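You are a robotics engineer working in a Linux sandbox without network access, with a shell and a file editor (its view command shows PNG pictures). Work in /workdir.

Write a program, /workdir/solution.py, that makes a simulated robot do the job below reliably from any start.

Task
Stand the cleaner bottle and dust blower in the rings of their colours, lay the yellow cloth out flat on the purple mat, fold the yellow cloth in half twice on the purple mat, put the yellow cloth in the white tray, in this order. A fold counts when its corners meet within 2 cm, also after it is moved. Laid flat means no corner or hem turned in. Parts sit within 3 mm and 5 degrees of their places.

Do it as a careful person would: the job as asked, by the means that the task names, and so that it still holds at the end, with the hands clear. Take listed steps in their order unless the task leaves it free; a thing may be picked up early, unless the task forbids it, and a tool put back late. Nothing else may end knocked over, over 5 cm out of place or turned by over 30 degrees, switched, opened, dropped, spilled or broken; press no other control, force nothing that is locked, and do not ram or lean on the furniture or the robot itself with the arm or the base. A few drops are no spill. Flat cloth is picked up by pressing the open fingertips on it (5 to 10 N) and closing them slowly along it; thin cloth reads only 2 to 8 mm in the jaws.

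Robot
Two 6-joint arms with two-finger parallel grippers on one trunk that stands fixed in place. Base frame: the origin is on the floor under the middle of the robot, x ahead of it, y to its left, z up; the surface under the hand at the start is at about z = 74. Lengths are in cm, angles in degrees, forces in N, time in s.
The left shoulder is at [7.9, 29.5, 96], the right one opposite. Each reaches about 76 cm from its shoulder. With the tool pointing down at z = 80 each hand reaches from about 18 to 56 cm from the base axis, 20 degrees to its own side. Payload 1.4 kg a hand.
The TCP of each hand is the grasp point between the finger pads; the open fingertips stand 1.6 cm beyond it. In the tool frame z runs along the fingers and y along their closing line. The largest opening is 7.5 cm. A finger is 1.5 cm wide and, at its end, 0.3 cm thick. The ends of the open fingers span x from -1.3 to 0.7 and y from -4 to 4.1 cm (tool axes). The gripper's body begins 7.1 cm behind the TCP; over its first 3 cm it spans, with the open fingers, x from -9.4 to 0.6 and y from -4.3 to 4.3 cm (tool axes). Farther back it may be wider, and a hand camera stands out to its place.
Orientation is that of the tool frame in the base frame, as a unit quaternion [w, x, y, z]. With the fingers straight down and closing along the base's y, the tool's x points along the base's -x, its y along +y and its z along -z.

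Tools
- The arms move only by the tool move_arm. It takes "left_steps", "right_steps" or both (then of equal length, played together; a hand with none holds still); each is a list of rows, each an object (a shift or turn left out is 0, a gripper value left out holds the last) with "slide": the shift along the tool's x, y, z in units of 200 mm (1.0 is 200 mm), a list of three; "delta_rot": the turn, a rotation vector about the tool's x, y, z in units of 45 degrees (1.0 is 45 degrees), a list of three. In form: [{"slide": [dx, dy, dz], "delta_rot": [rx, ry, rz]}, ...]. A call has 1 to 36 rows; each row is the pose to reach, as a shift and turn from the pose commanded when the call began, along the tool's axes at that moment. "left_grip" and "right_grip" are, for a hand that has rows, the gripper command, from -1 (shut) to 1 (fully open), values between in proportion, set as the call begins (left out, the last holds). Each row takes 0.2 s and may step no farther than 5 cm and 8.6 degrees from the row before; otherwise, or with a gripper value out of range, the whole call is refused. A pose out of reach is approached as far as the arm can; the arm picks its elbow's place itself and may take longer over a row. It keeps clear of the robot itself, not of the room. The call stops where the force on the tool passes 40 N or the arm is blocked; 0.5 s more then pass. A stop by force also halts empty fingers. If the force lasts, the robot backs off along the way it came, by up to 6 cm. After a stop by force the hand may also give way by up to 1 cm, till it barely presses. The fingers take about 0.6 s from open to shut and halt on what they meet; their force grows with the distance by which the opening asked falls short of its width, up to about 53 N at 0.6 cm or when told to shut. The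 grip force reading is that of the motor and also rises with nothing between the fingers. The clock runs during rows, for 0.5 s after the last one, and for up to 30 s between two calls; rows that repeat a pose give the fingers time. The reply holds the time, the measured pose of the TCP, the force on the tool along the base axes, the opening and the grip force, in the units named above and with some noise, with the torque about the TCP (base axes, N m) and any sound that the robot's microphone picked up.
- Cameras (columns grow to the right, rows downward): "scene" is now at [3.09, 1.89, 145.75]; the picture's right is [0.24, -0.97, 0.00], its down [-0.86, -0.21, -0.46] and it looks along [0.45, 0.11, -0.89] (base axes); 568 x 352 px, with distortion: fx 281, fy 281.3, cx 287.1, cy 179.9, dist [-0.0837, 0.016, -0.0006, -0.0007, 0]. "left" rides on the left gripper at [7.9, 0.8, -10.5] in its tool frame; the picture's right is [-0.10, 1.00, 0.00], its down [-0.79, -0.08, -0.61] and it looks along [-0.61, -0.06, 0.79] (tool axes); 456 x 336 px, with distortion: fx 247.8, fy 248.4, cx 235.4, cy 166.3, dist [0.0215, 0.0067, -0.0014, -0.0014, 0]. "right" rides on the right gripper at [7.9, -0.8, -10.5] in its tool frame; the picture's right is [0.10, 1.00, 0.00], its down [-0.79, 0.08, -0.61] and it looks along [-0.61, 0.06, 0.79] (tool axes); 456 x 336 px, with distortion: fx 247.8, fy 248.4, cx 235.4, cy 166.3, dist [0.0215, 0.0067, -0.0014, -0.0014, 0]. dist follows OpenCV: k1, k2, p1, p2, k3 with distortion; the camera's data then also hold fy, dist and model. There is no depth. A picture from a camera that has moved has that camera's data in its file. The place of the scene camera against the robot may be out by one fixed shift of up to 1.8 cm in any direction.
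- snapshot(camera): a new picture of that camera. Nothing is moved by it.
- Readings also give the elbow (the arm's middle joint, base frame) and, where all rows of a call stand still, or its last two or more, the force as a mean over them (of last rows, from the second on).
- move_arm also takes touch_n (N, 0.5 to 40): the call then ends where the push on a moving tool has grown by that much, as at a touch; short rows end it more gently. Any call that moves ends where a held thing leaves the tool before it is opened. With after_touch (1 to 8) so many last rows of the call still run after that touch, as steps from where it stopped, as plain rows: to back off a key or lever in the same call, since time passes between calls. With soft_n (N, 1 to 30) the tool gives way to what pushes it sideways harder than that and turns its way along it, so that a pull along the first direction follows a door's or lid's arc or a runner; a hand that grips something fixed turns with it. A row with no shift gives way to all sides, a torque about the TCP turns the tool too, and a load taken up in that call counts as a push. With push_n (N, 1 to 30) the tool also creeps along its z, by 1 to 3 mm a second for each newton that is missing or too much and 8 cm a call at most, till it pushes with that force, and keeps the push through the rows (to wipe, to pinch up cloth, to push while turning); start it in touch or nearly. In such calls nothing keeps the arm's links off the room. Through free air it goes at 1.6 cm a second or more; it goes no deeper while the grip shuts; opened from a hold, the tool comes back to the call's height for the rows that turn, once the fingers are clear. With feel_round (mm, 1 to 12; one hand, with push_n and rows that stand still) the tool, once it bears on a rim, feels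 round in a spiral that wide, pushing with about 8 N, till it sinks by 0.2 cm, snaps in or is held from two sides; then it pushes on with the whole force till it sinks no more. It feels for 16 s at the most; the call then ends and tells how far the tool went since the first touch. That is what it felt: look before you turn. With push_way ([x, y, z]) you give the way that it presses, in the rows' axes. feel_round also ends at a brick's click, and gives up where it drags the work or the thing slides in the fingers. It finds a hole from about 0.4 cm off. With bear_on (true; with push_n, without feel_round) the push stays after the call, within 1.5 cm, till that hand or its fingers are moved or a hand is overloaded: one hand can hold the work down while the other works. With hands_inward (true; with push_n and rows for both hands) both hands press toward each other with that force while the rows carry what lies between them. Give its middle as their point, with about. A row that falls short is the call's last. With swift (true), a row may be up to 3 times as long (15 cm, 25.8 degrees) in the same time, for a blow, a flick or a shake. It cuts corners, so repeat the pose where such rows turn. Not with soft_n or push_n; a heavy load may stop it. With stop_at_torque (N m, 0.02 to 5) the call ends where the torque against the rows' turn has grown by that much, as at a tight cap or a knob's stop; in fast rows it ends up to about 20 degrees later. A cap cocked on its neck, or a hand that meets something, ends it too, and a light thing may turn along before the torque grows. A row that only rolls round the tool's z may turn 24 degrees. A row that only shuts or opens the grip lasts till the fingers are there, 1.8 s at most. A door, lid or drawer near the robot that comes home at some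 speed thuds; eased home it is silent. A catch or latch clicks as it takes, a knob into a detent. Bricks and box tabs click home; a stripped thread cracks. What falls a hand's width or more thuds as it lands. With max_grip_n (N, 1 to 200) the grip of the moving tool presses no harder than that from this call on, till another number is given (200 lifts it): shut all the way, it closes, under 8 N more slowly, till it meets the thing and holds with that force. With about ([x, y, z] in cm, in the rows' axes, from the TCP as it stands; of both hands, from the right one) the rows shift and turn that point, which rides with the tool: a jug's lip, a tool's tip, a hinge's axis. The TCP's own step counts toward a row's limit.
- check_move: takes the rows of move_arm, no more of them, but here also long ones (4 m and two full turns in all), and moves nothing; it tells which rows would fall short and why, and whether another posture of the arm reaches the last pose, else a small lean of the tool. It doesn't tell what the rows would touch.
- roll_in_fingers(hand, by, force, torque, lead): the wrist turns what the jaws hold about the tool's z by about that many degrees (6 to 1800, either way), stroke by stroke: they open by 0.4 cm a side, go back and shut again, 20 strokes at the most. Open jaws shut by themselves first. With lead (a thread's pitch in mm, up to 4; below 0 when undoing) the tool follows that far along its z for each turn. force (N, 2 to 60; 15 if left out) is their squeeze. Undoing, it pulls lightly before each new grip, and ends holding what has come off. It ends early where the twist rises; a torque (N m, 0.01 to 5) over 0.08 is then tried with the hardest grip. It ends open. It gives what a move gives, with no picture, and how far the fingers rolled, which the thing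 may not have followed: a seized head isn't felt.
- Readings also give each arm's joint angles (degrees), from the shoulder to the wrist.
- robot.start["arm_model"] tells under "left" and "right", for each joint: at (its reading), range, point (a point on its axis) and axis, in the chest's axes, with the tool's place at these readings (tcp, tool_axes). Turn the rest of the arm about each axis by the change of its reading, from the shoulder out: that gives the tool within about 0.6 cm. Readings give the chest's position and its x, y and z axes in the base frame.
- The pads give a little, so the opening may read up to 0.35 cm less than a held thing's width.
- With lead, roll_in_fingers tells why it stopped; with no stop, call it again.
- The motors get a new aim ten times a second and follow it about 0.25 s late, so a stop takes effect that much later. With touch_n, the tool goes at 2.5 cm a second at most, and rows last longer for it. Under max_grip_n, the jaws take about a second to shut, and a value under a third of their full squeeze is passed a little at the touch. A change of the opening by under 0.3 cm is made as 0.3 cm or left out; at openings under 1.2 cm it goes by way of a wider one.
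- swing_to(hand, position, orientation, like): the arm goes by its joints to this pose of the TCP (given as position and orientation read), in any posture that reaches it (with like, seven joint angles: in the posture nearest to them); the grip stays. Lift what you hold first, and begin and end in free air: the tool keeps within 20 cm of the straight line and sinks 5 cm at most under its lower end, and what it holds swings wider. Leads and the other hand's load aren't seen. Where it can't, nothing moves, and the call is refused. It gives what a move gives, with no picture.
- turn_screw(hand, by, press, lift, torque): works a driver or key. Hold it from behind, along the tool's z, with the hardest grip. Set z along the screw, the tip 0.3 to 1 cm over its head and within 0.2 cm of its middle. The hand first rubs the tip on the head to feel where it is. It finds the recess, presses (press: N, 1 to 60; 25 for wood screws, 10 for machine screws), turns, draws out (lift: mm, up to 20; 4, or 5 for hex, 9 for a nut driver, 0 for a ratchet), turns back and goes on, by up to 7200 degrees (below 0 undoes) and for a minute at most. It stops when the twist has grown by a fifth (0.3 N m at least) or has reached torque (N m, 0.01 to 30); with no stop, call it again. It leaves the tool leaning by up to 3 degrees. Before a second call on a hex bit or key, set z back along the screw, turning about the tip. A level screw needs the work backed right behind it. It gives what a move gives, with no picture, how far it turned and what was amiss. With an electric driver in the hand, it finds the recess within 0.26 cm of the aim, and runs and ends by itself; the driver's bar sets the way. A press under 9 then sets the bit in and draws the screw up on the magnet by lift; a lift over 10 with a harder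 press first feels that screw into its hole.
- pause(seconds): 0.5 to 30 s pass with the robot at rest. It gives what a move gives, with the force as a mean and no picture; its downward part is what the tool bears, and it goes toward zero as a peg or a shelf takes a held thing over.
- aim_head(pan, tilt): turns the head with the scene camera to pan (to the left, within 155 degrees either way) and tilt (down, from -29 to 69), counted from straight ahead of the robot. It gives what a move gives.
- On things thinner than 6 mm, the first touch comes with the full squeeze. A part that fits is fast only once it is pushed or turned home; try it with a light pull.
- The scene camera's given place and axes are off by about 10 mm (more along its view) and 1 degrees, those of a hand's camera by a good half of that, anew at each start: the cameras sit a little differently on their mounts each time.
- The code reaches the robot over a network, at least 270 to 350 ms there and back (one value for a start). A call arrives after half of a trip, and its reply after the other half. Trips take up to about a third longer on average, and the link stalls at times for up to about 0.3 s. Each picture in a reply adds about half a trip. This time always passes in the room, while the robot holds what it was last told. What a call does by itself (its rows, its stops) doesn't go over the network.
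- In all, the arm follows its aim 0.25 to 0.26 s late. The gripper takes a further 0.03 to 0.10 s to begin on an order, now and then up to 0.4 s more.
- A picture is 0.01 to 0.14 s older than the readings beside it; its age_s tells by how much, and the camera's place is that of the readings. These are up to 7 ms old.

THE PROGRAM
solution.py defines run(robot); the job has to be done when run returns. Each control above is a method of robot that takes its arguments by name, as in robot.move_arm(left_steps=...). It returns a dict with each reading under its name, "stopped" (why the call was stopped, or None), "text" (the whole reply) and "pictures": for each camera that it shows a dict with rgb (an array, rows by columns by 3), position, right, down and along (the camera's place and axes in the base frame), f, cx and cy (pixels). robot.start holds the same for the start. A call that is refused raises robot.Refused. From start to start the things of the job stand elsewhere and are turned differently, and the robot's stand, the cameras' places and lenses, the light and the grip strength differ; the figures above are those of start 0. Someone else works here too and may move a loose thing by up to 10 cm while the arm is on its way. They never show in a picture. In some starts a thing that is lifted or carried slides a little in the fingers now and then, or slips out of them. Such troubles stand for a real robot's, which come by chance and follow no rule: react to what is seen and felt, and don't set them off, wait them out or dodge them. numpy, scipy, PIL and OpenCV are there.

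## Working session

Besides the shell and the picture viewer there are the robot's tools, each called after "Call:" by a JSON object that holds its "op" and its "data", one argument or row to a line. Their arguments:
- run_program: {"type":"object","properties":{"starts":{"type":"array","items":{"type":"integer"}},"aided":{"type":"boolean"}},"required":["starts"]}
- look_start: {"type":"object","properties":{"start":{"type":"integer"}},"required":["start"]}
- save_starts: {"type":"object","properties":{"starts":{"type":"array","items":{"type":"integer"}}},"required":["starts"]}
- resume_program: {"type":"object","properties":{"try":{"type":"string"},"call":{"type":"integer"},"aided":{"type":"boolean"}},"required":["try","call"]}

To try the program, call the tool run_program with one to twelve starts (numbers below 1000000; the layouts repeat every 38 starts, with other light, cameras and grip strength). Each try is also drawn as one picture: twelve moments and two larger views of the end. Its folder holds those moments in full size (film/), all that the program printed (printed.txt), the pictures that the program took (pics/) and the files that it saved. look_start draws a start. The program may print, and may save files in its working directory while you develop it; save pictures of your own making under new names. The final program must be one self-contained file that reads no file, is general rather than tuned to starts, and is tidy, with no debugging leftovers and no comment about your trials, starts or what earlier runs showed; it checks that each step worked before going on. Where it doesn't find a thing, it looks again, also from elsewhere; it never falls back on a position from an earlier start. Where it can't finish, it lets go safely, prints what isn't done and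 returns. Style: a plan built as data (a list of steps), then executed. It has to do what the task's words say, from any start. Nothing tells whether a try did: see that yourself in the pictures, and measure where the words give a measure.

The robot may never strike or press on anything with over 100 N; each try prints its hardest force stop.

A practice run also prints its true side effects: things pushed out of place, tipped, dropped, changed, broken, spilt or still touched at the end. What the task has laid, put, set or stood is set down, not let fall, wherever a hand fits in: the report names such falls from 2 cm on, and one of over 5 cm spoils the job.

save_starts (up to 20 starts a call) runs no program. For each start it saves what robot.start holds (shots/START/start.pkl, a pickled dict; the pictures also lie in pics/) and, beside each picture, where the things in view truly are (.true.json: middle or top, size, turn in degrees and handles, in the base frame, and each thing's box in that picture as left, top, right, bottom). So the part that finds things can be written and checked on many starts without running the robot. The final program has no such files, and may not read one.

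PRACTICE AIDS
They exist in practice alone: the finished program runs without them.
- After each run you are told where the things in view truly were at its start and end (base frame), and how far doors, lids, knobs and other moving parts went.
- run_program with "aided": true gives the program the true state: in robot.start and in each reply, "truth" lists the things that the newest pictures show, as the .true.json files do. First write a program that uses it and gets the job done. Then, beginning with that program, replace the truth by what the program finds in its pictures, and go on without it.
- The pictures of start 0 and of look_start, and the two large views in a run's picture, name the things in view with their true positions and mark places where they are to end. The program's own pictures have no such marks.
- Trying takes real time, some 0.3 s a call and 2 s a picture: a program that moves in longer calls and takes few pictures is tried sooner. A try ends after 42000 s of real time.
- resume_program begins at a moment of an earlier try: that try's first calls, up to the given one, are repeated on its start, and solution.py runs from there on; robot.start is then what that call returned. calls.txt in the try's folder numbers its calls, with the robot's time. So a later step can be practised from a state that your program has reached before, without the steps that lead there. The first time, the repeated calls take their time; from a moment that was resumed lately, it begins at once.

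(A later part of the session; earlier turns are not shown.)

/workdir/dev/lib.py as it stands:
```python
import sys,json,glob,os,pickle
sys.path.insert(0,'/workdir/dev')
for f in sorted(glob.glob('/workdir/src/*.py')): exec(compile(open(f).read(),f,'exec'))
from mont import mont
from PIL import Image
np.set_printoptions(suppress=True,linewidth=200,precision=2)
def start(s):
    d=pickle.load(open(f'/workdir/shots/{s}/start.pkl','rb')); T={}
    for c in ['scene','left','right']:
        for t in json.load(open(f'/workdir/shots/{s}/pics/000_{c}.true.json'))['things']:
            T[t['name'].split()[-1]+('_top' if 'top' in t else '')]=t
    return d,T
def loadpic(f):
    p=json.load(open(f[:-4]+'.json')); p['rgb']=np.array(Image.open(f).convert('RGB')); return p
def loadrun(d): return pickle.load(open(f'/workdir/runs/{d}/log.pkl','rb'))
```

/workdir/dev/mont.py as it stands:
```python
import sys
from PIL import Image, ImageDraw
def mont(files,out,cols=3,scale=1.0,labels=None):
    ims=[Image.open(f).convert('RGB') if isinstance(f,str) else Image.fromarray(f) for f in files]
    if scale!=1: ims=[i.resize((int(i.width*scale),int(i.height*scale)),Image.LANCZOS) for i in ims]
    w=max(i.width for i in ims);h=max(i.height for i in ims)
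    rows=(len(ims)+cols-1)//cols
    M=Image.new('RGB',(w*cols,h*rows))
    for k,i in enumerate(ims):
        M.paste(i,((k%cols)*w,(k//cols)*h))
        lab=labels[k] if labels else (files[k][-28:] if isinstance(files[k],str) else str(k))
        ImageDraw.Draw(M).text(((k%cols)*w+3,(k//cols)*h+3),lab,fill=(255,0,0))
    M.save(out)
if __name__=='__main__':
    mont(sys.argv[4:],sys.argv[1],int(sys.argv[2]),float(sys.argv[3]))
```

```bash
cd /workdir && cat dev/hooks.py dev/g.py dev/v.py dev/rp.py; ls dev; ls runs | tail -30
```

```text
import pickle, time, sys, os
TAGS = []; TAG = [None]; WORK = []
LOG = []
OUT = open('dbg.txt', 'w')
np.set_printoptions(suppress=True, linewidth=220, precision=2)
def dbg(*a): print('[%d]' % len(LOG), *a, file=OUT, flush=True)
_call = Rig.call
def _logged(self, name, **kw):
    t0 = time.time()
    r = _call(self, name, **kw)
    LOG.append((name, {k: (v if not k.endswith('_steps') else len(v)) for k, v in kw.items()}, {k: v for k, v in r.items() if k != 'text'}, time.time() - t0))
    if name == 'snapshot':
        f = sys._getframe(1); names = []
        while f and len(names) < 1:
            if f.f_code.co_name not in ('look', 'sheet', 'overview', 'g', 'call', '<lambda>'): names.append(f.f_code.co_name)
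            f = f.f_back
        TAGS.append((TAG[0] or names[0], len(LOG))); TAG[0] = None
        c = next((t for t in r.get('truth', []) if 'cloth' in t['name']), None)
        if c and kw['camera'] == 'scene' and WORK and WORK[0].tray and WORK[1:]: dbg('  <%s>' % TAGS[-1][0], cloth_text(c))
    for k, v in r.items():
        if 'out of reach' in k: dbg('   REACH', k[:10], v[:120])
    if r.get('stopped') and not (kw.get('touch_n') and 'as much as was asked' in r['stopped']): dbg('   STOPPED', r['stopped'][:150])
    return r
Rig.call = _logged
def truth(robot, key, top=False):
    for r in [l[2] for l in LOG[::-1]] + [robot.start]:
        for t in r.get('truth', []):
            if key in t['name'] and ('top' in t) == top: return t
def dump(robot, extra=None):
    pickle.dump(dict(start=robot.start, log=LOG, extra=extra), open('log.pkl', 'wb'))
def short(v):
    if isinstance(v, Shape): return v.name
    if isinstance(v, View): return '<%s>' % getattr(v, 'name', '')
    if isinstance(v, np.ndarray):
        if v.shape == (3, 3): return 'R(z=%s)' % v[:, 2].round(2)
        return str(v.round(2)) if v.size < 13 else '<%s>' % (v.shape,)
    if isinstance(v, (tuple, list)): return '(' + ', '.join(short(x) for x in v[:6]) + ')'
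    if isinstance(v, dict): return '{' + ', '.join(f'{short(k)}: {short(x)}' for k, x in v.items()) + '}'
    if isinstance(v, (float, np.floating)): return '%.2f' % v
    return str(v)[:40]
def trace(cls, *names, args=False):
    for name in names:
        def make(f, name):
            def g(self, *a, **k):
                t0 = time.process_time(); r = f(self, *a, **k)
                dbg(name, short(a) if args else '', '->', short(r), '(%.1fs)' % (time.process_time() - t0) if time.process_time() - t0 > 1 else ''); return r
            return g
        setattr(cls, name, make(getattr(cls, name), name))
def save_state(w, name):
    sv = w.survey
    pickle.dump(dict(state=sv.state, prior=sv.prior, mounts=sv.mounts, tray=w.tray, poses={t.name: p for t, p in w.poses.items()}, told={h: a.told for h, a in w.arms.items()},
                     start={k: v for k, v in w.rig.robot.start.items() if k in ('arm_model', 'chest position')}, call=len(LOG)), open(name + '.pkl', 'wb'))
    dbg('saved', name)
def load_state(robot, path):
    S = pickle.load(open('/workdir/runs/' + path + '.pkl', 'rb'))
    robot.start.update(S['start'])
    w = Worker(robot); sv = w.survey; sv.state, sv.prior, sv.mounts, w.tray = S['state'], S['prior'], S['mounts'], S['tray']
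    for t in RINGS:
        if t.name in S['poses']: w.poses[t] = S['poses'][t.name]
    for h, a in w.arms.items(): a.offsets = sv.state[sv.PARTS[h]][:6]; a.told = S['told'][h]
    return w
def now(): return next((l[2]['t'] for l in LOG[::-1] if 't' in l[2]), 0)
def own(C):
    w = WORK[0]; tm = truth(w.rig.robot, 'mat', True); C = np.array(C, float)
    return at(w.survey.from_mat((C[:, :2] - tm['top'][:2]) @ turn([0, 0, 45 * round(w.survey.mat_yaw / 45)])[:2, :2]), C[:, 2] - 74) if tm else C
def cloth_text(c):
    C = own(c['own_corners'])
    return 't=%.0f open %.2f top %.1f ' % (now(), c['lies_open'], c['top_z'] - 74) + ' '.join('(%.1f %.1f %.1f)' % tuple(p) for p in C) + ' sides ' + str(length(C - np.roll(C, -1, 0)).round(1))
def peek(tag, cam='scene'):
    TAG[0] = tag; return WORK[0].survey.look(cam)
def after(cls, name, f):
    old = getattr(cls, name)
    def g(self, *a, **k):
        r = old(self, *a, **k); f(self, r, *a, **k); return r
    setattr(cls, name, g)
def before(cls, name, f):
    old = getattr(cls, name)
    def g(self, *a, **k):
        f(self, *a, **k); return old(self, *a, **k)
    setattr(cls, name, g)
def start_number(): return int(os.getcwd().split('start')[-1])
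def watch_margin(w, ways, **k):
    for h, way in ways.items():
        rows = in_steps([w.tips(h)], zip(way), 4, 20); m = [w.margin(h, [w.reaching(h, r[0])]) for r in rows]
        if min(m) < 0.3: dbg('   margin', h, '%.1f' % min(m), 'at', rows[int(np.argmin(m))][0][0])
before(Worker, 'sweep', watch_margin)
# usage: g.py run [xscale] [ccols] [substring filters]: montage of tagged pictures
import sys,pickle,numpy as np
sys.path.insert(0,'/workdir/dev')
from mont import mont
scale=.75; cols=4; runs=[]; filt=[]
for a in sys.argv[1:]:
    if a[0]=='x' and a[1] in '.0123': scale=float(a[1:])
    elif a[0]=='c' and a[1:].isdigit(): cols=int(a[1:])
    elif '_start' in a: runs.append(a)
    else: filt.append(a)
ims=[];labs=[]
for run in runs:
    D=pickle.load(open(f'/workdir/runs/{run}/log.pkl','rb')); L=D['log']
    for tag,n in D['extra']:
        c=L[n-1][1]['camera']
        if filt and not any((f==tag+':'+c or f==tag or (f.endswith('*') and tag.startswith(f[:-1])) or f==':'+c) for f in filt): continue
        im=L[n-1][2]['pictures'][c]['rgb']
        ims.append(np.ascontiguousarray(np.array(__import__('cv2').resize(im[40:280,122:448],(456,336))) if c=='scene' else im[::-1,::-1])); labs.append(f'{run[9:]} {n} {tag}')
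mont(ims,'/workdir/view/a.png',cols,scale,labs)
# usage: v.py [xscale] [ccols] run:call ...
import sys,pickle,numpy as np
sys.path.insert(0,'/workdir/dev')
from mont import mont
scale=1;cols=3;ims=[];labs=[];C={}
for a in sys.argv[1:]:
    if a[0]=='x': scale=float(a[1:])
    elif a[0]=='c': cols=int(a[1:])
    else:
        run,ns=a.split(':'); run=run if '_' in run else run+'_start0'
        L=C.setdefault(run,pickle.load(open(f'/workdir/runs/{run}/log.pkl','rb'))['log'])
        for n in ns.split(','):
            l=L[int(n)-1]; c=l[1]['camera']; im=l[2]['pictures'][c]['rgb']
            ims.append(np.ascontiguousarray(np.array(__import__('cv2').resize(im[70:250,170:414],(456,336),interpolation=2)) if c=='scene' else im[::-1,::-1])); labs.append(f'{run} {n}')
mont(ims,'/workdir/view/a.png',cols,scale,labs)
# replay helpers: views from a run's log with the calibration of a saved state
exec(open('/workdir/dev/lib.py').read())
class Fake:
    def __init__(s,st): s.start=st
def worker_of(run,state):
    D=loadrun(run); S=pickle.load(open('/workdir/runs/'+state+'.pkl','rb')); st=dict(D['start']); st.update(S['start'])
    w=Worker(Fake(st)); sv=w.survey; sv.state,sv.prior,sv.mounts,w.tray=S['state'],S['prior'],S['mounts'],S['tray']
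    for t in RINGS:
        if t.name in S['poses']: w.poses[t]=S['poses'][t.name]
    for h,a in w.arms.items(): a.offsets=sv.state[sv.PARTS[h]][:6]
    return w,D
def view_at(w,D,n):
    L=D['log']; r=next((l[2] for l in L[:n][::-1] if 'left_position' in l[2]),None)
    if r:
        for a in w.arms.values(): a.take(r); a.told=a.read
    c=L[n-1][1]['camera']; return w.survey.view(c,L[n-1][2]['pictures'][c])
b.sh
base.py
calib.py
calib2.py
calls.py
cam.py
cl.py
d.sh
e1.py
e10.py
e11.py
e12.py
e13.py
e14.py
e15.py
e16.py
e17.py
e18.py
e19.py
e2.py
e20.py
e21.py
e22.py
e23.py
e3.py
e30.py
e31.py
e32.py
e33.py
e34.py
e35.py
e36.py
e37.py
e38.py
e39.py
e4.py
e40.py
e41.py
e42.py
e43.py
e44.py
e45.py
e46.py
e47.py
e48.py
e49.py
e5.py
e50.py
e51.py
e52.py
e53.py
e54.py
e55.py
e56.py
e6.py
e7.py
e8.py
e9.py
f.py
first.py
g.py
hooks.py
k1.py
k2.py
k3.py
k4.py
k5.py
k6.py
k7.py
k8.py
kin.py
lib.py
mock.py
mont.py
off.py
p.py
pin.py
replay.py
rolls.py
rp.py
s.sh
seq.py
t.py
t2.py
t3.py
t4.py
t5.py
t6.py
t7.py
t8.py
t9.py
top.py
v.py
w.py
x.py
y.py
z.py
071_start0
072_start0
073_start0
074_start0
075_start8
076_start0
077_start0
078_start0
079_start0
080_start0
081_start0
082_start0
083_start0
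084_start0
085_start0
086_start0
087_start0
088_start0
089_start1
089_start12
089_start13
089_start17
089_start2
089_start21
089_start27
089_start3
089_start34
089_start5
089_start8
089_start9
```

```bash
cd /workdir && for s in 1 13 3; do echo "=== $s"; cut -c1-230 runs/089_start$s/dbg.txt | grep -v "margin\|pinched\|hems" | grep -v "<pinch_tip>\|<open_out>"; done
```

```text
=== 1
[62] == stood cleaner bottle t=106
[84] == stood dust blower t=144
[84] saved stood
[86]   <survey_bench> t=147 open 0.26 top 6.3 (38.0 -27.3 0.1) (36.6 -37.7 0.4) (53.4 -30.6 0.1) (43.8 -23.1 0.1) sides [10.5 18.3 12.2  7.2]
[86]    flat? False share 0.25 sides [30.  17.1 18.5 13.9] ragged 2.4 blunt 5.6 mid [ 45.6 -31.4] yaw 10
[86] -- open_out (0) t=147
[94] -- trail () t=168
[109] -- trail () t=211
[119] -- lay_forward (22.65) t=247
[126]   <survey_bench> t=271 open 0.71 top 2.6 (65.8 -11.1 0.8) (32.8 -6.2 0.5) (38.8 14.7 0.7) (66.5 15.7 0.9) sides [33.4 21.7 27.7 26.8]
[126]    flat? False share 0.72 sides [29.1 31.2 33.4 26.9] ragged 3.6 blunt 1.6 mid [50.  2.] yaw -17
[136] -- lay_forward (31.48) t=298
[143]   <survey_bench> t=321 open 0.76 top 3.2 (62.8 -20.1 0.1) (61.5 10.8 2.1) (30.8 9.7 0.9) (36.7 -18.2 0.2) sides [31.  30.7 28.6 26.2]
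[143]    flat? False share 0.78 sides [28.2 30.6 34.8 32.7] ragged 2.6 blunt 2.9 mid [48.2 -3.9] yaw 5
[153] -- lay_forward (26.84) t=347
[160]   <survey_bench> t=370 open 0.83 top 2.6 (31.2 -16.1 0.1) (37.1 16.9 0.9) (60.2 13.3 1.3) (59.0 -15.1 2.5) sides [33.5 23.4 28.5 27.9]
[160]    flat? False share 0.85 sides [31.8 33.7 31.6 34.4] ragged 1.9 blunt 2.3 mid [49.  -0.5] yaw -7
[170] -- lay_forward (28.39) t=396
[177]   <survey_bench> t=417 open 0.74 top 2.6 (60.4 -16.5 1.3) (62.9 10.2 1.1) (36.7 10.4 0.3) (36.1 -17.6 0.1) sides [26.8 26.2 27.9 24.3]
[177]    flat? False share 0.77 sides [31.4 30.8 31.  31.5] ragged 1.6 blunt 2.2 mid [51.4 -3.1] yaw -1
[194]    STOPPED stopped in row 2 (right hand): the held thing left the tool; the commanded pose is now the measured one
[196]   !! SETBACK the fingers came up empty pinch<g<lay_by_tips<spread
[196] -- put_down () t=462
[205]   <survey_bench> t=480 open 0.68 top 2.7 (59.9 -16.7 1.4) (60.9 9.9 1.1) (36.2 5.9 1.9) (34.7 -16.7 0.1) sides [26.6 25.  22.6 25.2]
[205]    flat? False share 0.71 sides [32.1 31.8 28.9 27. ] ragged 1.9 blunt 2.7 mid [50.7 -3.7] yaw -0
[215] -- lay_forward (27.54) t=507
[222]   <survey_bench> t=530 open 0.81 top 3.5 (61.0 -16.8 1.5) (58.3 13.6 1.6) (33.1 16.0 0.9) (35.3 -19.1 0.1) sides [30.5 25.3 35.2 25.8]
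[222]    flat? False share 0.83 sides [30.4 31.9 30.6 36.3] ragged 1.7 blunt 2.0 mid [48.5 -1.4] yaw 4
[230] -- lay_backward (24.94) t=556
[243]   <survey_bench> t=592 open 0.94 top 1.9 (64.6 -16.4 0.7) (60.1 16.9 1.1) (29.0 17.6 1.2) (29.3 -17.6 0.1) sides [33.6 31.1 35.2 35.3]
[243]    flat? False share 0.96 sides [36.  32.8 34.9 35.7] ragged 1.0 blunt 1.3 mid [46.1 -0.2] yaw 2
[251] -- lay_backward (25.05) t=618
[263] == END t=653
=== 13
[62] == stood cleaner bottle t=107
[85] == stood dust blower t=147
[85] saved stood
[87]   <survey_bench> t=151 open 0.26 top 6.9 (33.6 -26.5 0.1) (32.4 -36.7 0.1) (43.8 -30.0 0.1) (38.0 -19.9 0.1) sides [10.3 13.1 11.6  7.9]
[87]    flat? False share 0.26 sides [21.4 11.3 23.5 14. ] ragged 3.7 blunt 1.4 mid [ 40.6 -34.9] yaw 0
[87] -- open_out (0) t=151
[95] -- trail () t=170
[110] -- trail () t=214
[121] -- lay_forward (29.07) t=252
[128]   <survey_bench> t=274 open 0.35 top 4.5 (51.2 25.7 0.6) (64.0 18.6 2.2) (65.1 -11.0 0.7) (53.1 18.9 0.1) sides [14.7 29.7 32.2  7.1]
[128]    flat? False share 0.35 sides [ 2.8 31.2 26.1 43. ] ragged 2.3 blunt 5.8 mid [58.6  3.1] yaw 13
[128] -- open_out (1) t=274
[136] -- trail () t=296
[151] -- trail () t=334
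[161] -- lay_forward (27.68) t=371
[168]   <survey_bench> t=393 open 0.70 top 3.4 (64.0 -9.3 1.1) (32.0 -0.3 0.6) (48.0 31.1 0.6) (56.5 18.3 0.1) sides [33.2 35.2 15.3 28.6]
[168]    flat? False share 0.72 sides [32.3 29.8 23.3 37.1] ragged 1.4 blunt 2.3 mid [51.5  5.3] yaw -20
[176] -- lay_backward (24.79) t=418
[189]   <survey_bench> t=454 open 0.94 top 2.5 (62.7 -14.6 0.7) (27.6 -12.3 0.3) (28.0 21.4 0.2) (61.5 19.1 1.2) sides [35.2 33.7 33.6 33.7]
[189]    flat? False share 0.93 sides [34.8 34.8 34.4 34.9] ragged 2.5 blunt 1.1 mid [45.9 -0.6] yaw -1
[199]    STOPPED stopped in row 2 (right hand): the held thing left the tool; the commanded pose is now the measured one
[207] -- lay_forward (30.36) t=497
[214]   <survey_bench> t=519 open 0.88 top 1.6 (34.6 -13.0 0.1) (59.9 -10.4 1.3) (60.5 20.2 1.6) (36.1 20.5 0.1) sides [25.5 30.6 24.4 33.5]
[214]    flat? False share 0.90 sides [32.3 36.  32.4 34.7] ragged 1.6 blunt 2.3 mid [50.4  0.3] yaw -1
[224] -- lay_forward (30.19) t=545
[225]    STOPPED stopped in row 17 (left hand): the held thing left the tool; the commanded pose is now the measured one
[225]   !! SETBACK the yellow cloth did not come along carry<carry_pair<lay_forward<g
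[225] -- put_down () t=549
[234]   <survey_bench> t=568 open 0.20 top 5.6 (29.1 -12.6 2.1) (26.5 -12.6 2.0) (28.8 -5.5 0.3) (29.2 -1.8 0.1) sides [ 2.6  7.7  3.7 11. ]
[234]    flat? False share 0.20 sides [14.2 19.  15.2 18.2] ragged 1.5 blunt 2.0 mid [ 33.1 -11.9] yaw 6
[234] -- open_out (2) t=568
[241] -- trail () t=583
[256] -- trail () t=625
[266] -- lay_forward (29.38) t=661
[267]    STOPPED stopped in row 3 (left hand): the held thing left the tool; the commanded pose is now the measured one
[267]   !! SETBACK the yellow cloth did not come along carry<carry_pair<lay_forward<g
[267] -- put_down () t=663
[276]   <survey_bench> t=682 open 0.32 top 3.7 (33.1 8.9 2.0) (38.7 -6.8 0.1) (43.9 -13.6 1.3) (41.1 -1.7 0.1) sides [16.8  8.6 12.3 13.4]
[276]    flat? False share 0.30 sides [14.  36.8  5.7 29.7] ragged 4.8 blunt 2.6 mid [ 37.1 -13.4] yaw 17
[276] -- open_out (3) t=682
[284] -- trail () t=702
[299] -- trail () t=740
[310] -- lay_forward (26.72) t=778
[317]   <survey_bench> t=801 open 0.76 top 2.8 (63.1 -7.2 1.2) (30.3 -3.7 0.4) (43.8 28.8 0.2) (61.2 17.6 0.1) sides [33.  35.2 20.6 24.9]
[317]    flat? False share 0.77 sides [32.3 28.6 27.5 36.4] ragged 2.0 blunt 1.7 mid [50.3  2.9] yaw -18
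[325] -- lay_backward (24.53) t=826
[337] == END t=867
=== 3
[63] == stood cleaner bottle t=105
[85] == stood dust blower t=142
[85] saved stood
[87]   <survey_bench> t=145 open 0.26 top 5.8 (37.5 -22.9 0.1) (34.5 -32.6 0.1) (47.2 -29.6 0.5) (43.7 -19.0 0.1) sides [10.2 13.1 11.1  7.3]
[87]    flat? False share 0.26 sides [21.1 14.8 25.4 12.9] ragged 3.0 blunt 2.8 mid [ 43.6 -28.9] yaw -26
[87] -- open_out (0) t=145
[95] -- trail () t=166
[110] -- trail () t=209
[121] -- lay_forward (32.34) t=247
[128]   <survey_bench> t=274 open 0.71 top 3.5 (48.6 27.8 0.2) (36.3 -4.5 0.1) (60.8 -16.4 2.5) (57.4 12.8 1.9) sides [34.6 27.3 29.4 17.4]
[128]    flat? False share 0.73 sides [32.  34.  22.3 35.4] ragged 2.0 blunt 2.1 mid [55.   6.1] yaw -13
[136] -- lay_backward (25.07) t=298
[149]   <survey_bench> t=333 open 0.92 top 2.8 (31.0 18.3 0.2) (28.7 -17.4 0.1) (64.3 -18.2 0.1) (61.2 12.6 0.1) sides [35.8 35.6 31.  30.7]
[149]    flat? False share 0.92 sides [36.  31.9 34.7 34.3] ragged 2.2 blunt 0.8 mid [46.9 -1.2] yaw -2
[157] -- lay_backward (25.10) t=356
[169]   <survey_bench> t=389 open 0.94 top 2.5 (29.6 17.7 0.2) (29.4 -17.9 0.1) (64.8 -17.5 0.1) (61.9 13.5 0.1) sides [35.6 35.4 31.1 32.6]
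[169]    flat? False share 0.95 sides [35.8 31.9 35.4 34.9] ragged 1.1 blunt 0.8 mid [47.  -0.8] yaw -0
[177] -- lay_backward (25.10) t=414
[190]   <survey_bench> t=450 open 0.96 top 2.0 (29.6 18.1 0.2) (28.8 -17.6 0.1) (64.4 -18.1 0.1) (62.7 14.3 0.1) sides [35.7 35.6 32.4 33.3]
[190]    flat? False share 0.98 sides [36.  34.3 35.4 34.5] ragged 1.2 blunt 1.3 mid [46.7 -0.6] yaw -1
[198] -- lay_backward (25.10) t=474
[211]   <survey_bench> t=510 open 0.93 top 2.8 (30.8 18.2 0.2) (28.9 -17.5 0.1) (64.5 -18.0 0.1) (62.6 14.1 0.1) sides [35.8 35.6 32.2 32.1]
[211]    flat? False share 0.95 sides [36.  32.8 35.2 34.1] ragged 1.7 blunt 0.6 mid [47.  -0.9] yaw -1
[219] -- lay_backward (25.10) t=535
[232]   <survey_bench> t=575 open 0.99 top 1.9 (28.6 17.8 0.2) (28.8 -18.0 0.1) (64.2 -17.9 0.1) (62.7 15.2 0.1) sides [35.8 35.4 33.1 34.2]
[232]    flat? False share 1.00 sides [35.8 34.2 35.8 35.7] ragged 0.7 blunt 0.9 mid [46.4 -0.4] yaw -0
[240] -- lay_backward (25.10) t=600
[253]   <survey_bench> t=636 open 1.00 top 1.9 (28.4 17.7 0.2) (29.5 -17.9 0.1) (65.1 -17.1 0.1) (63.7 16.2 0.1) sides [35.6 35.6 33.3 35.3]
[253]    flat? False share 1.01 sides [35.8 34.9 35.6 35.7] ragged 1.0 blunt 1.3 mid [46.8  0.2] yaw 1
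[261] -- lay_backward (25.10) t=661
[273] == END t=701
```

```bash
cd /workdir && python dev/g.py 089_start1 089_start13 089_start3 089_start17 089_start21 x.52 c8 survey_bench
```

```text
(no output)
```

View /workdir/view/a.png

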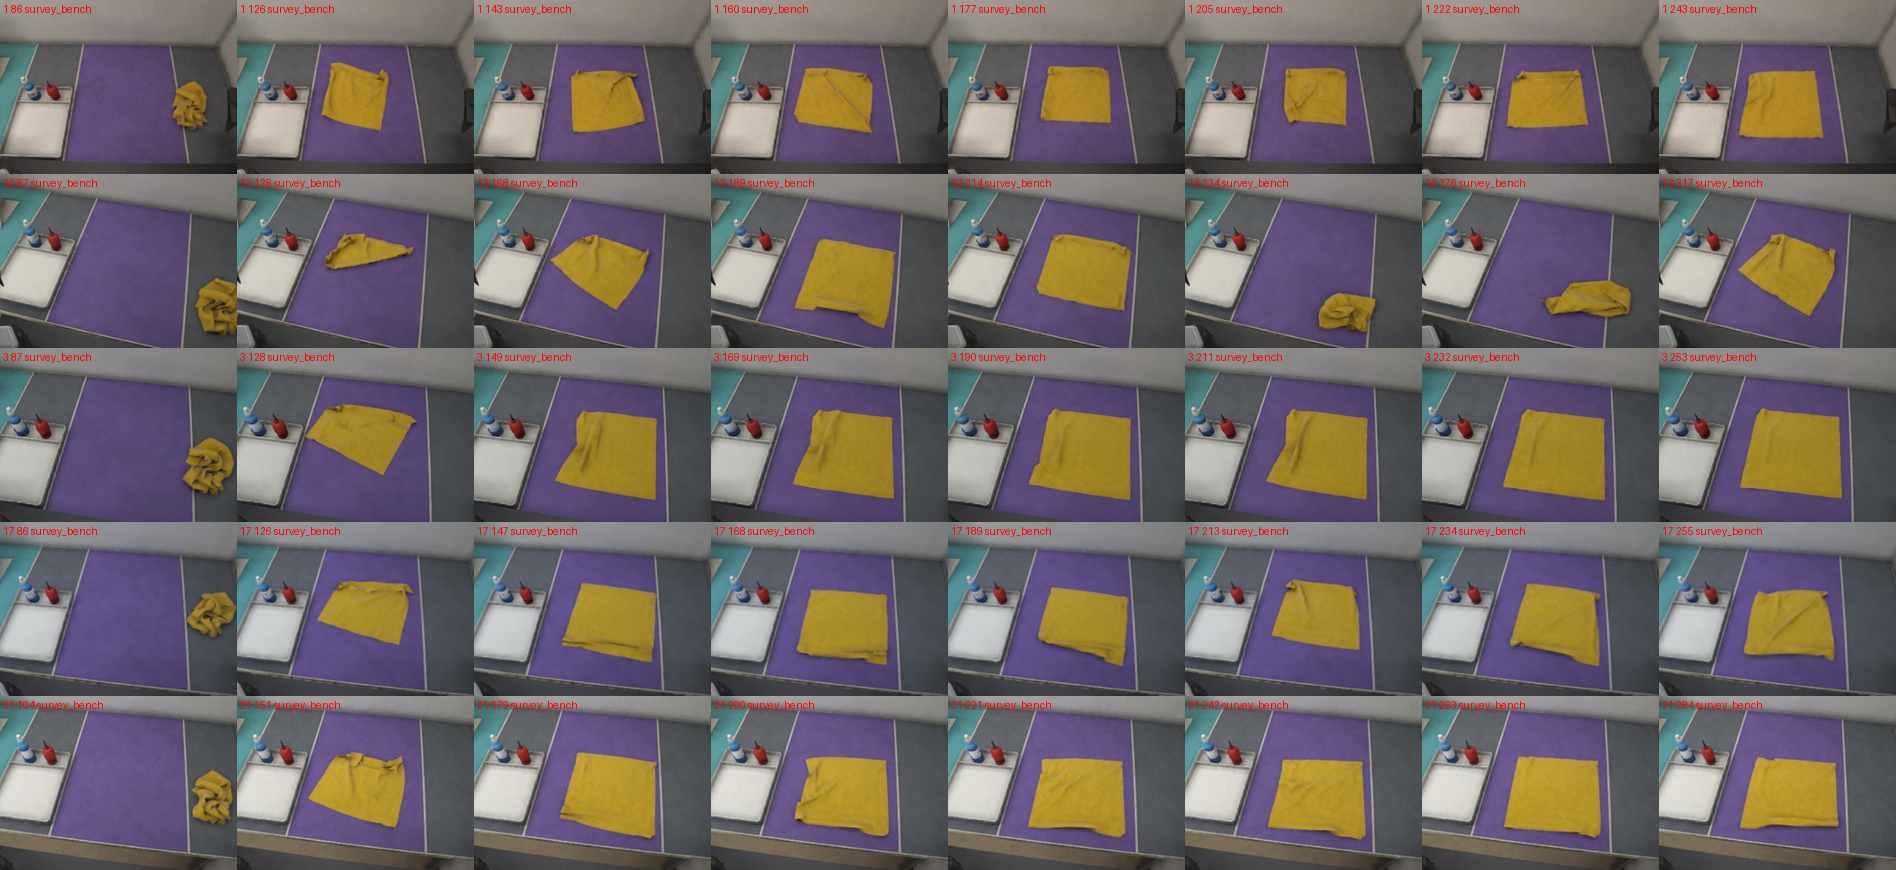

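```bash
cd /workdir && cat dev/lib.py dev/mont.py dev/y.py | head -80; cat dev/e56.py; cat src/30_survey.py | sed -n 1,200p
```

```text
import sys,json,glob,os,pickle
sys.path.insert(0,'/workdir/dev')
for f in sorted(glob.glob('/workdir/src/*.py')): exec(compile(open(f).read(),f,'exec'))
from mont import mont
from PIL import Image
np.set_printoptions(suppress=True,linewidth=200,precision=2)
def start(s):
    d=pickle.load(open(f'/workdir/shots/{s}/start.pkl','rb')); T={}
    for c in ['scene','left','right']:
        for t in json.load(open(f'/workdir/shots/{s}/pics/000_{c}.true.json'))['things']:
            T[t['name'].split()[-1]+('_top' if 'top' in t else '')]=t
    return d,T
def loadpic(f):
    p=json.load(open(f[:-4]+'.json')); p['rgb']=np.array(Image.open(f).convert('RGB')); return p
def loadrun(d): return pickle.load(open(f'/workdir/runs/{d}/log.pkl','rb'))
import sys
from PIL import Image, ImageDraw
def mont(files,out,cols=3,scale=1.0,labels=None):
    ims=[Image.open(f).convert('RGB') if isinstance(f,str) else Image.fromarray(f) for f in files]
    if scale!=1: ims=[i.resize((int(i.width*scale),int(i.height*scale)),Image.LANCZOS) for i in ims]
    w=max(i.width for i in ims);h=max(i.height for i in ims)
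    rows=(len(ims)+cols-1)//cols
    M=Image.new('RGB',(w*cols,h*rows))
    for k,i in enumerate(ims):
        M.paste(i,((k%cols)*w,(k//cols)*h))
        lab=labels[k] if labels else (files[k][-28:] if isinstance(files[k],str) else str(k))
        ImageDraw.Draw(M).text(((k%cols)*w+3,(k//cols)*h+3),lab,fill=(255,0,0))
    M.save(out)
if __name__=='__main__':
    mont(sys.argv[4:],sys.argv[1],int(sys.argv[2]),float(sys.argv[3]))
def corners_now(d, tag='c'):
    peek(tag); return true_cloth()[0]
def true_quad(d):
    C = corners_now(d)[:, :2]; m = C.mean(0)
    return C[[np.argmax((C - m) @ heading(a)) for a in (-135, -45, 45, 135)]]
def mid_fold(d, P, way=-1, inset=1.5, lean=8, lift=20.5, end=None, drag=4, opening=4.5, force=10):
    "P: near right, far right, far left, near left"
    mids = {'right': P[:2].mean(0), 'left': P[2:].mean(0)}; left = unit(mids['left'] - mids['right'])
    points = {h: mids[h] - s * inset * left for h, s in SIGN.items()}
    axes = {h: facing(bearing(-s * left), lean) for h, s in SIGN.items()}
    d.rig.move({h: d.worker.route(h, d.touching(points[h], axes[h], 5)) for h in HANDS}, opening=opening, hold=1, max_grip_n=200)
    d.rig.move({h: d.touching(points[h], axes[h], 0.8) for h in HANDS}, step=1.2, exact=True); d.settle(HANDS, force)
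    d.bear_down(HANDS, force, hold=7, opening=0); d.held.update(HANDS); Q = true_quad(d)
    dbg('pinch', *['%s gap %.2f far-near %.2f' % (h, d.arms[h].gap, length(Q[b] - d.arms[h].pose[0][:2]) - length(Q[a] - d.arms[h].pose[0][:2])) for h, a, b in (('left', 3, 2), ('right', 0, 1))])
    span = d.apart(); x0, y0 = d.on_bench((d.place_of("left") + d.place_of("right")) / 2)
    def st(*S): return {h: [d.above(d.spot(x, y + s * (span + e) / 2), z, facing(d.survey.mat_yaw - 90 * s, lean)) for x, y, z, e in S] for h, s in SIGN.items()}
    end = end or (33 if way < 0 else 50); top = end - way * (17.7 + drag)
    d.carry(st((x0, y0, 10, 0), ((x0 + top) / 2, 0, lift, 0.2), (top - 2 * way, 0, lift, 0.2)), step=2, hold=2)
    dbg('hanging', corners_now(d, 'hang').round(1).tolist())
    d.carry(st((top, 0, 17, 0.2), (top + way * 13, 0, 5, 0.2), (end - way, 0, 2, 0.2), (end, 0, 1.5, 0)), step=1.6, hold=1)
    corners_now(d, 'laid'); dbg('laid', gaps_text(1))
    d.rig.grip(HANDS, 3); d.rise(HANDS); d.worker.park(); corners_now(d, 'fold1'); dbg('== FOLD1', gaps_text(1))
def probe(d, h, p, axes, opening, force, tag, lift=5, back=True, **kw):
    w = d.worker
    w.travel(h, d.touching(p, axes, 5), opening=opening, hold=1, max_grip_n=200)
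    d.rig.move({h: d.touching(p, axes, 1.0)}, step=1.2, exact=True); d.settle([h], force); h0 = d.height(h)
    d.bear_down([h], force, hold=8, opening=0, **kw); g0 = d.arms[h].gap
    w.sweep({h: [d.above(d.place_of(h), lift, axes)]}, step=1.5)
    peek(tag); dbg('>>', tag, 'opening', opening, 'force', force, 'h %.2f' % h0, 'gap', g0, d.arms[h].gap)
    if back:
        d.lower([h], 0.2); d.bear_down([h], 5, hold=5, opening=opening); d.rise([h], 6)
def pre_ridge(d, h, p, yaw, opening, lean=10):
    axes = facing(yaw, lean); w = d.worker
    w.travel(h, d.touching(p, axes, 5), opening=opening, hold=1, max_grip_n=200)
    d.rig.move({h: d.touching(p, axes, 0.9)}, step=1.2, exact=True); d.settle([h], 6)
    d.bear_down([h], 6, hold=8, opening=0); dbg('ridge gap', d.arms[h].gap)
    w.sweep({h: [d.above(d.place_of(h), 1.0, axes)]}, step=1); d.rig.grip([h], 3); d.rise([h], 7)
def hem_pairs(d):
    C = corners_now(d)[:, :2]; k = min(((0, 1, 2, 3), (0, 3, 1, 2)), key=lambda p: length(C[p[0]] - C[p[1]]))
    return sorted([C[list(k[:2])].mean(0), C[list(k[2:])].mean(0)], key=lambda p: -p[1])
def ridge_fold(d, S, N, lift=7, opening=7.5, at_share=0.5, tip=1.5, roll=35, top=19.5, drag=4, end=7, lean=5):
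    w, h = d.worker, 'left'; n = unit(N - S); left = left_of(n); axes = facing(bearing(n), lean)
    probe(d, h, S + 1.5 * n, axes, opening, 8, 'spine', lift=lift, back=False); peek('spine', h)
    d.lower([h], lift - 3); d.rig.grip([h], 4.5)
    w.sweep({h: [d.above(d.place_of(h), 9, axes)]}); peek('ridge', h); peek('ridge')
    c = S + (N - S) * at_share - 0.8 * n
    w.sweep({h: [d.above(c, 9, axes)]}); w.sweep({h: [d.above(c, tip, axes)]}, step=1.5, exact=True); peek('around', h)
    d.rig.grip([h], 0); dbg('ridge gap', d.arms[h].gap); peek('shut', h)
    e = c + end * left; s = e - (16 + drag) * left
    rolled = lambda a: turn(at(n, 0) * a) @ axes
def go(robot):
    w = resumed(robot, '018_start0/stood'); d = Folder(w)
    d.fold_once(); d.fold_twice(); d.draw_into_tray()
run = guarded(go)


# ---------------------------------------------------------------- calibration against the mat

MAT = np.array([69.2, 49.2])                    # depth and width
TIP_SEEN = np.array([0.62, 3.95, 1.32])        # the corner of an open finger that its camera sees as its end


def mat_border(view):
    """Pixels where the purple meets its pale border."""
    mask = cv2.morphologyEx(view.colour("purple").astype(np.uint8), cv2.MORPH_OPEN, np.ones((3, 3)))
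    green = view.smooth[..., 1]
    found = [np.zeros((0, 2))]
    for outline in outlines(mask, 300):
        pixels, normals = outline[::4], outward(outline)[::4]
        edge, rise = steepest(green, pixels, normals, 3)
        inside, outside = sample(green, edge - 3 * normals), sample(green, edge + 1.5 * normals)
        keep = view.shows(edge, 5) & (rise > 0.07 * inside) & (outside > 1.2 * inside)
        keep &= sample(view.saturation, edge + 1.5 * normals) < 0.3
        found.append(edge[keep])
    return np.vstack(found)


def finger_ends(views):
    """The ends of both open fingers, which stay dark while the room behind them changes."""
    light = np.mean([view.value for view in views], 0)
    floor = np.percentile(light[230:], 30)
    mask = cv2.morphologyEx((light < (floor + np.median(light[60:200])) / 2).astype(np.uint8), cv2.MORPH_OPEN, np.ones((3, 3)))
    count, labels, stats, _ = cv2.connectedComponentsWithStats(mask[:235])
    fingers = sorted((k for k in range(1, count) if stats[k, 1] + stats[k, 3] == 235), key=lambda k: -stats[k, 4])[:2]
    ends = []
    for k in sorted(fingers, key=lambda k: stats[k, 0]):
        v = stats[k, 1]
        u = int(np.flatnonzero(labels[v] == k).mean())
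        if not (90 < v < 200 and 100 < u < 370):
            return None
        patch = cv2.resize(light[v - 8:v + 16, u - 12:u + 12], None, fx=4, fy=4, interpolation=cv2.INTER_CUBIC)
        shape = outlines(patch < (np.median(patch[:16]) + np.percentile(patch[-24:], 10)) / 2)
        if not shape:
            return None
        ends.append((shape[0][shape[0][:, 1] <= shape[0][:, 1].min() + 5].mean(0) + 0.5) / 4 - 0.5 + [u - 12, v - 8])
    return np.array(ends) if len(ends) == 2 else None


class Survey:
    """Finds the joints' offsets, the cameras' mounts and the mat's place from pictures of its border."""

    PARTS = {"left": slice(0, 12), "right": slice(12, 24), "scene": slice(24, 33), "mat": slice(33, 37)}
    ARM_SPREAD = [1.0, 1.0, 1.5, 2.0, 2.0, 2.0, 0.6, 0.6, 0.8, 0.7, 0.7, 0.7]
    SPREAD = np.array(ARM_SPREAD * 2 + [0.8, 0.8, 1.2, 1.0, 1.0, 1.0, 1.0, 1.0, 1.0] + [30, 30, 30, 0.3])

    def __init__(self, rig):
        self.rig = rig
        self.state = np.zeros(37)
        self.prior = np.zeros(37)
        self.state[36] = self.prior[36] = 74.0
        self.borders = []
        self.fingers = {}
        self.mounts = {}

    @property
    def table(self):
        return self.state[36]

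    @property
    def mat_middle(self):
        return self.state[33:35]

    @property
    def mat_yaw(self):
        return self.state[35]

    def to_mat(self, xy):
        return (np.asarray(xy)[..., :2] - self.mat_middle) @ turn([0, 0, self.mat_yaw])[:2, :2]

    def from_mat(self, xy):
        return np.asarray(xy, float) @ turn([0, 0, self.mat_yaw])[:2, :2].T + self.mat_middle

    def camera(self, view, state):
        """True place and axes of the camera that took a picture."""
        part = state[self.PARTS[view.name]]
        position, axes = view.given
        if view.name == "scene":
            return position + axes @ part[:3] + part[6:], axes @ turn(part[3:6])
        true = self.rig.arms[view.name].linkage.forward(view.joints + part[:6])
        change = true[1] @ view.tool[1].T
        return true[0] + change @ (position + axes @ part[6:9] - view.tool[0]), change @ axes @ turn(part[9:])

    def view(self, name, picture):
        view = View(picture)
        view.name = name
        if name in HANDS:
            arm = self.rig.arms[name]
            view.joints, view.tool, view.hand_pose, view.gap = arm.joints, arm.read, arm.pose, arm.gap
            self.mounts.setdefault(name, ((view.given[0] - arm.read[0]) @ arm.read[1], arm.read[1].T @ view.given[1]))
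        view.position, view.axes = self.camera(view, self.state)
        return view

    def look(self, name):
        return self.view(name, self.rig.call("snapshot", camera=name)["pictures"][name])

    def add(self, view):
        """Takes a picture into the calibration."""
        pixels = mat_border(view)
        if len(pixels) > 20:
            self.borders.append((view, view.local_rays(pixels)))

    def add_fingers(self, views):
        """Takes the fingertips of one hand into the calibration, from several of its pictures."""
        ends = finger_ends(views)
        if ends is not None:
            self.fingers[views[0].name] = views[0].local_rays(ends)

    def tips_seen(self, hand, state):
        """Both open fingertips in the axes of their camera."""
        part = state[self.PARTS[hand]]
        position, axes = self.mounts[hand]
        return (TIP_SEEN * [[1, -1, 1], [1, 1, 1]] - position - axes @ part[6:9]) @ axes @ turn(part[9:])

    def border_misses(self, view, rays, state):
        """By how many pixels each ray misses each of the mat's four edges, and where it meets the table."""
        position, axes = self.camera(view, state)
        frame = turn([0, 0, state[35]])
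        origin = (position - state[[33, 34, 36]]) @ frame
        rays = rays @ axes.T @ frame
        normals = unit(np.array([[origin[2], 0, side * MAT[0] / 2 - origin[0]] for side in (1, -1)] +
                                [[0, origin[2], side * MAT[1] / 2 - origin[1]] for side in (1, -1)]))
        return rays @ normals.T * view.focal, origin[:2] - rays[:, :2] * origin[2] / np.minimum(rays[:, 2:], -1e-3)

    def find_mat(self, view):
        """First guess of the mat's place: the rectangle that runs through most of the border."""
        points = view.on_plane(mat_border(view), self.table)[:, :2]
        inside = view.on_plane(np.argwhere(view.colour("purple"))[::25, ::-1], self.table)[:, :2]
        if len(points) < 40 or len(inside) < 100:
            return False
        middle = np.median(inside, 0)
        shifts = np.arange(-25, 25, 0.5)
        best = (0,)
        for yaw in bearing(middle) + np.arange(-44, 45):
            frame = turn([0, 0, yaw])[:2, :2]
            local = (points - middle) @ frame
            votes = [np.exp(-((np.abs(local[:, k] - shifts[:, None]) - MAT[k] / 2) / 1.5) ** 2).sum(1) -
                     len(points) * (np.abs(((inside - middle) @ frame)[:, k] - shifts[:, None]) > MAT[k] / 2 + 3).mean(1)
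                     for k in (0, 1)]
            best = max(best, (votes[0].max() + votes[1].max(), yaw, *(middle + frame @ shifts[[v.argmax() for v in votes]])))
        self.state[33:36] = self.prior[33:36] = best[2], best[3], best[1]
        return best[0] > 30

    def solve(self, scales=(16, 8, 4, 2, 1, 0.7, 0.7)):
        """Robust least squares over all pictures so far; gives the typical miss in pixels."""
        for scale in scales:
            normal = np.diag(self.SPREAD ** -2.0)
            slope = normal @ (self.state - self.prior)
            seen = []
            for name, misses, sigma in self.terms(scale):
                columns = np.r_[self.PARTS[name], self.PARTS["mat"]]
                miss = misses(self.state)
                change = np.array([misses(self.state + 1e-3 * np.eye(37)[k]) - miss for k in columns]) * 1e3
                weight = 1 / sigma ** 2 / (1 + (miss / scale) ** 2) ** 2 if sigma > 1 else np.full(len(miss), sigma ** -2)
                normal[np.ix_(columns, columns)] += change * weight @ change.T
                slope[columns] += change @ (weight * miss)
                seen.append(miss)
            self.state = self.state - np.linalg.solve(normal, slope)
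        for hand in HANDS:
            self.rig.arms[hand].offsets = self.state[self.PARTS[hand]][:6]
        return np.median(np.abs(np.concatenate(seen)))

    def terms(self, scale):
        for view, rays in self.borders:
            misses, spots = self.border_misses(view, rays, self.state)
            beyond = np.abs(spots) > MAT / 2 + scale
            edge = (np.abs(misses) + 1e3 * beyond[:, [1, 1, 0, 0]]).argmin(1)
            pick = np.arange(len(rays)), edge
            yield view.name, lambda s, v=view, r=rays, p=pick: self.border_misses(v, r, s)[0][p], 4.0
        for hand, rays in self.fingers.items():
            yield hand, lambda s, h=hand, r=rays: 250 * (unit(self.tips_seen(h, s)) - r).ravel(), 0.8
```

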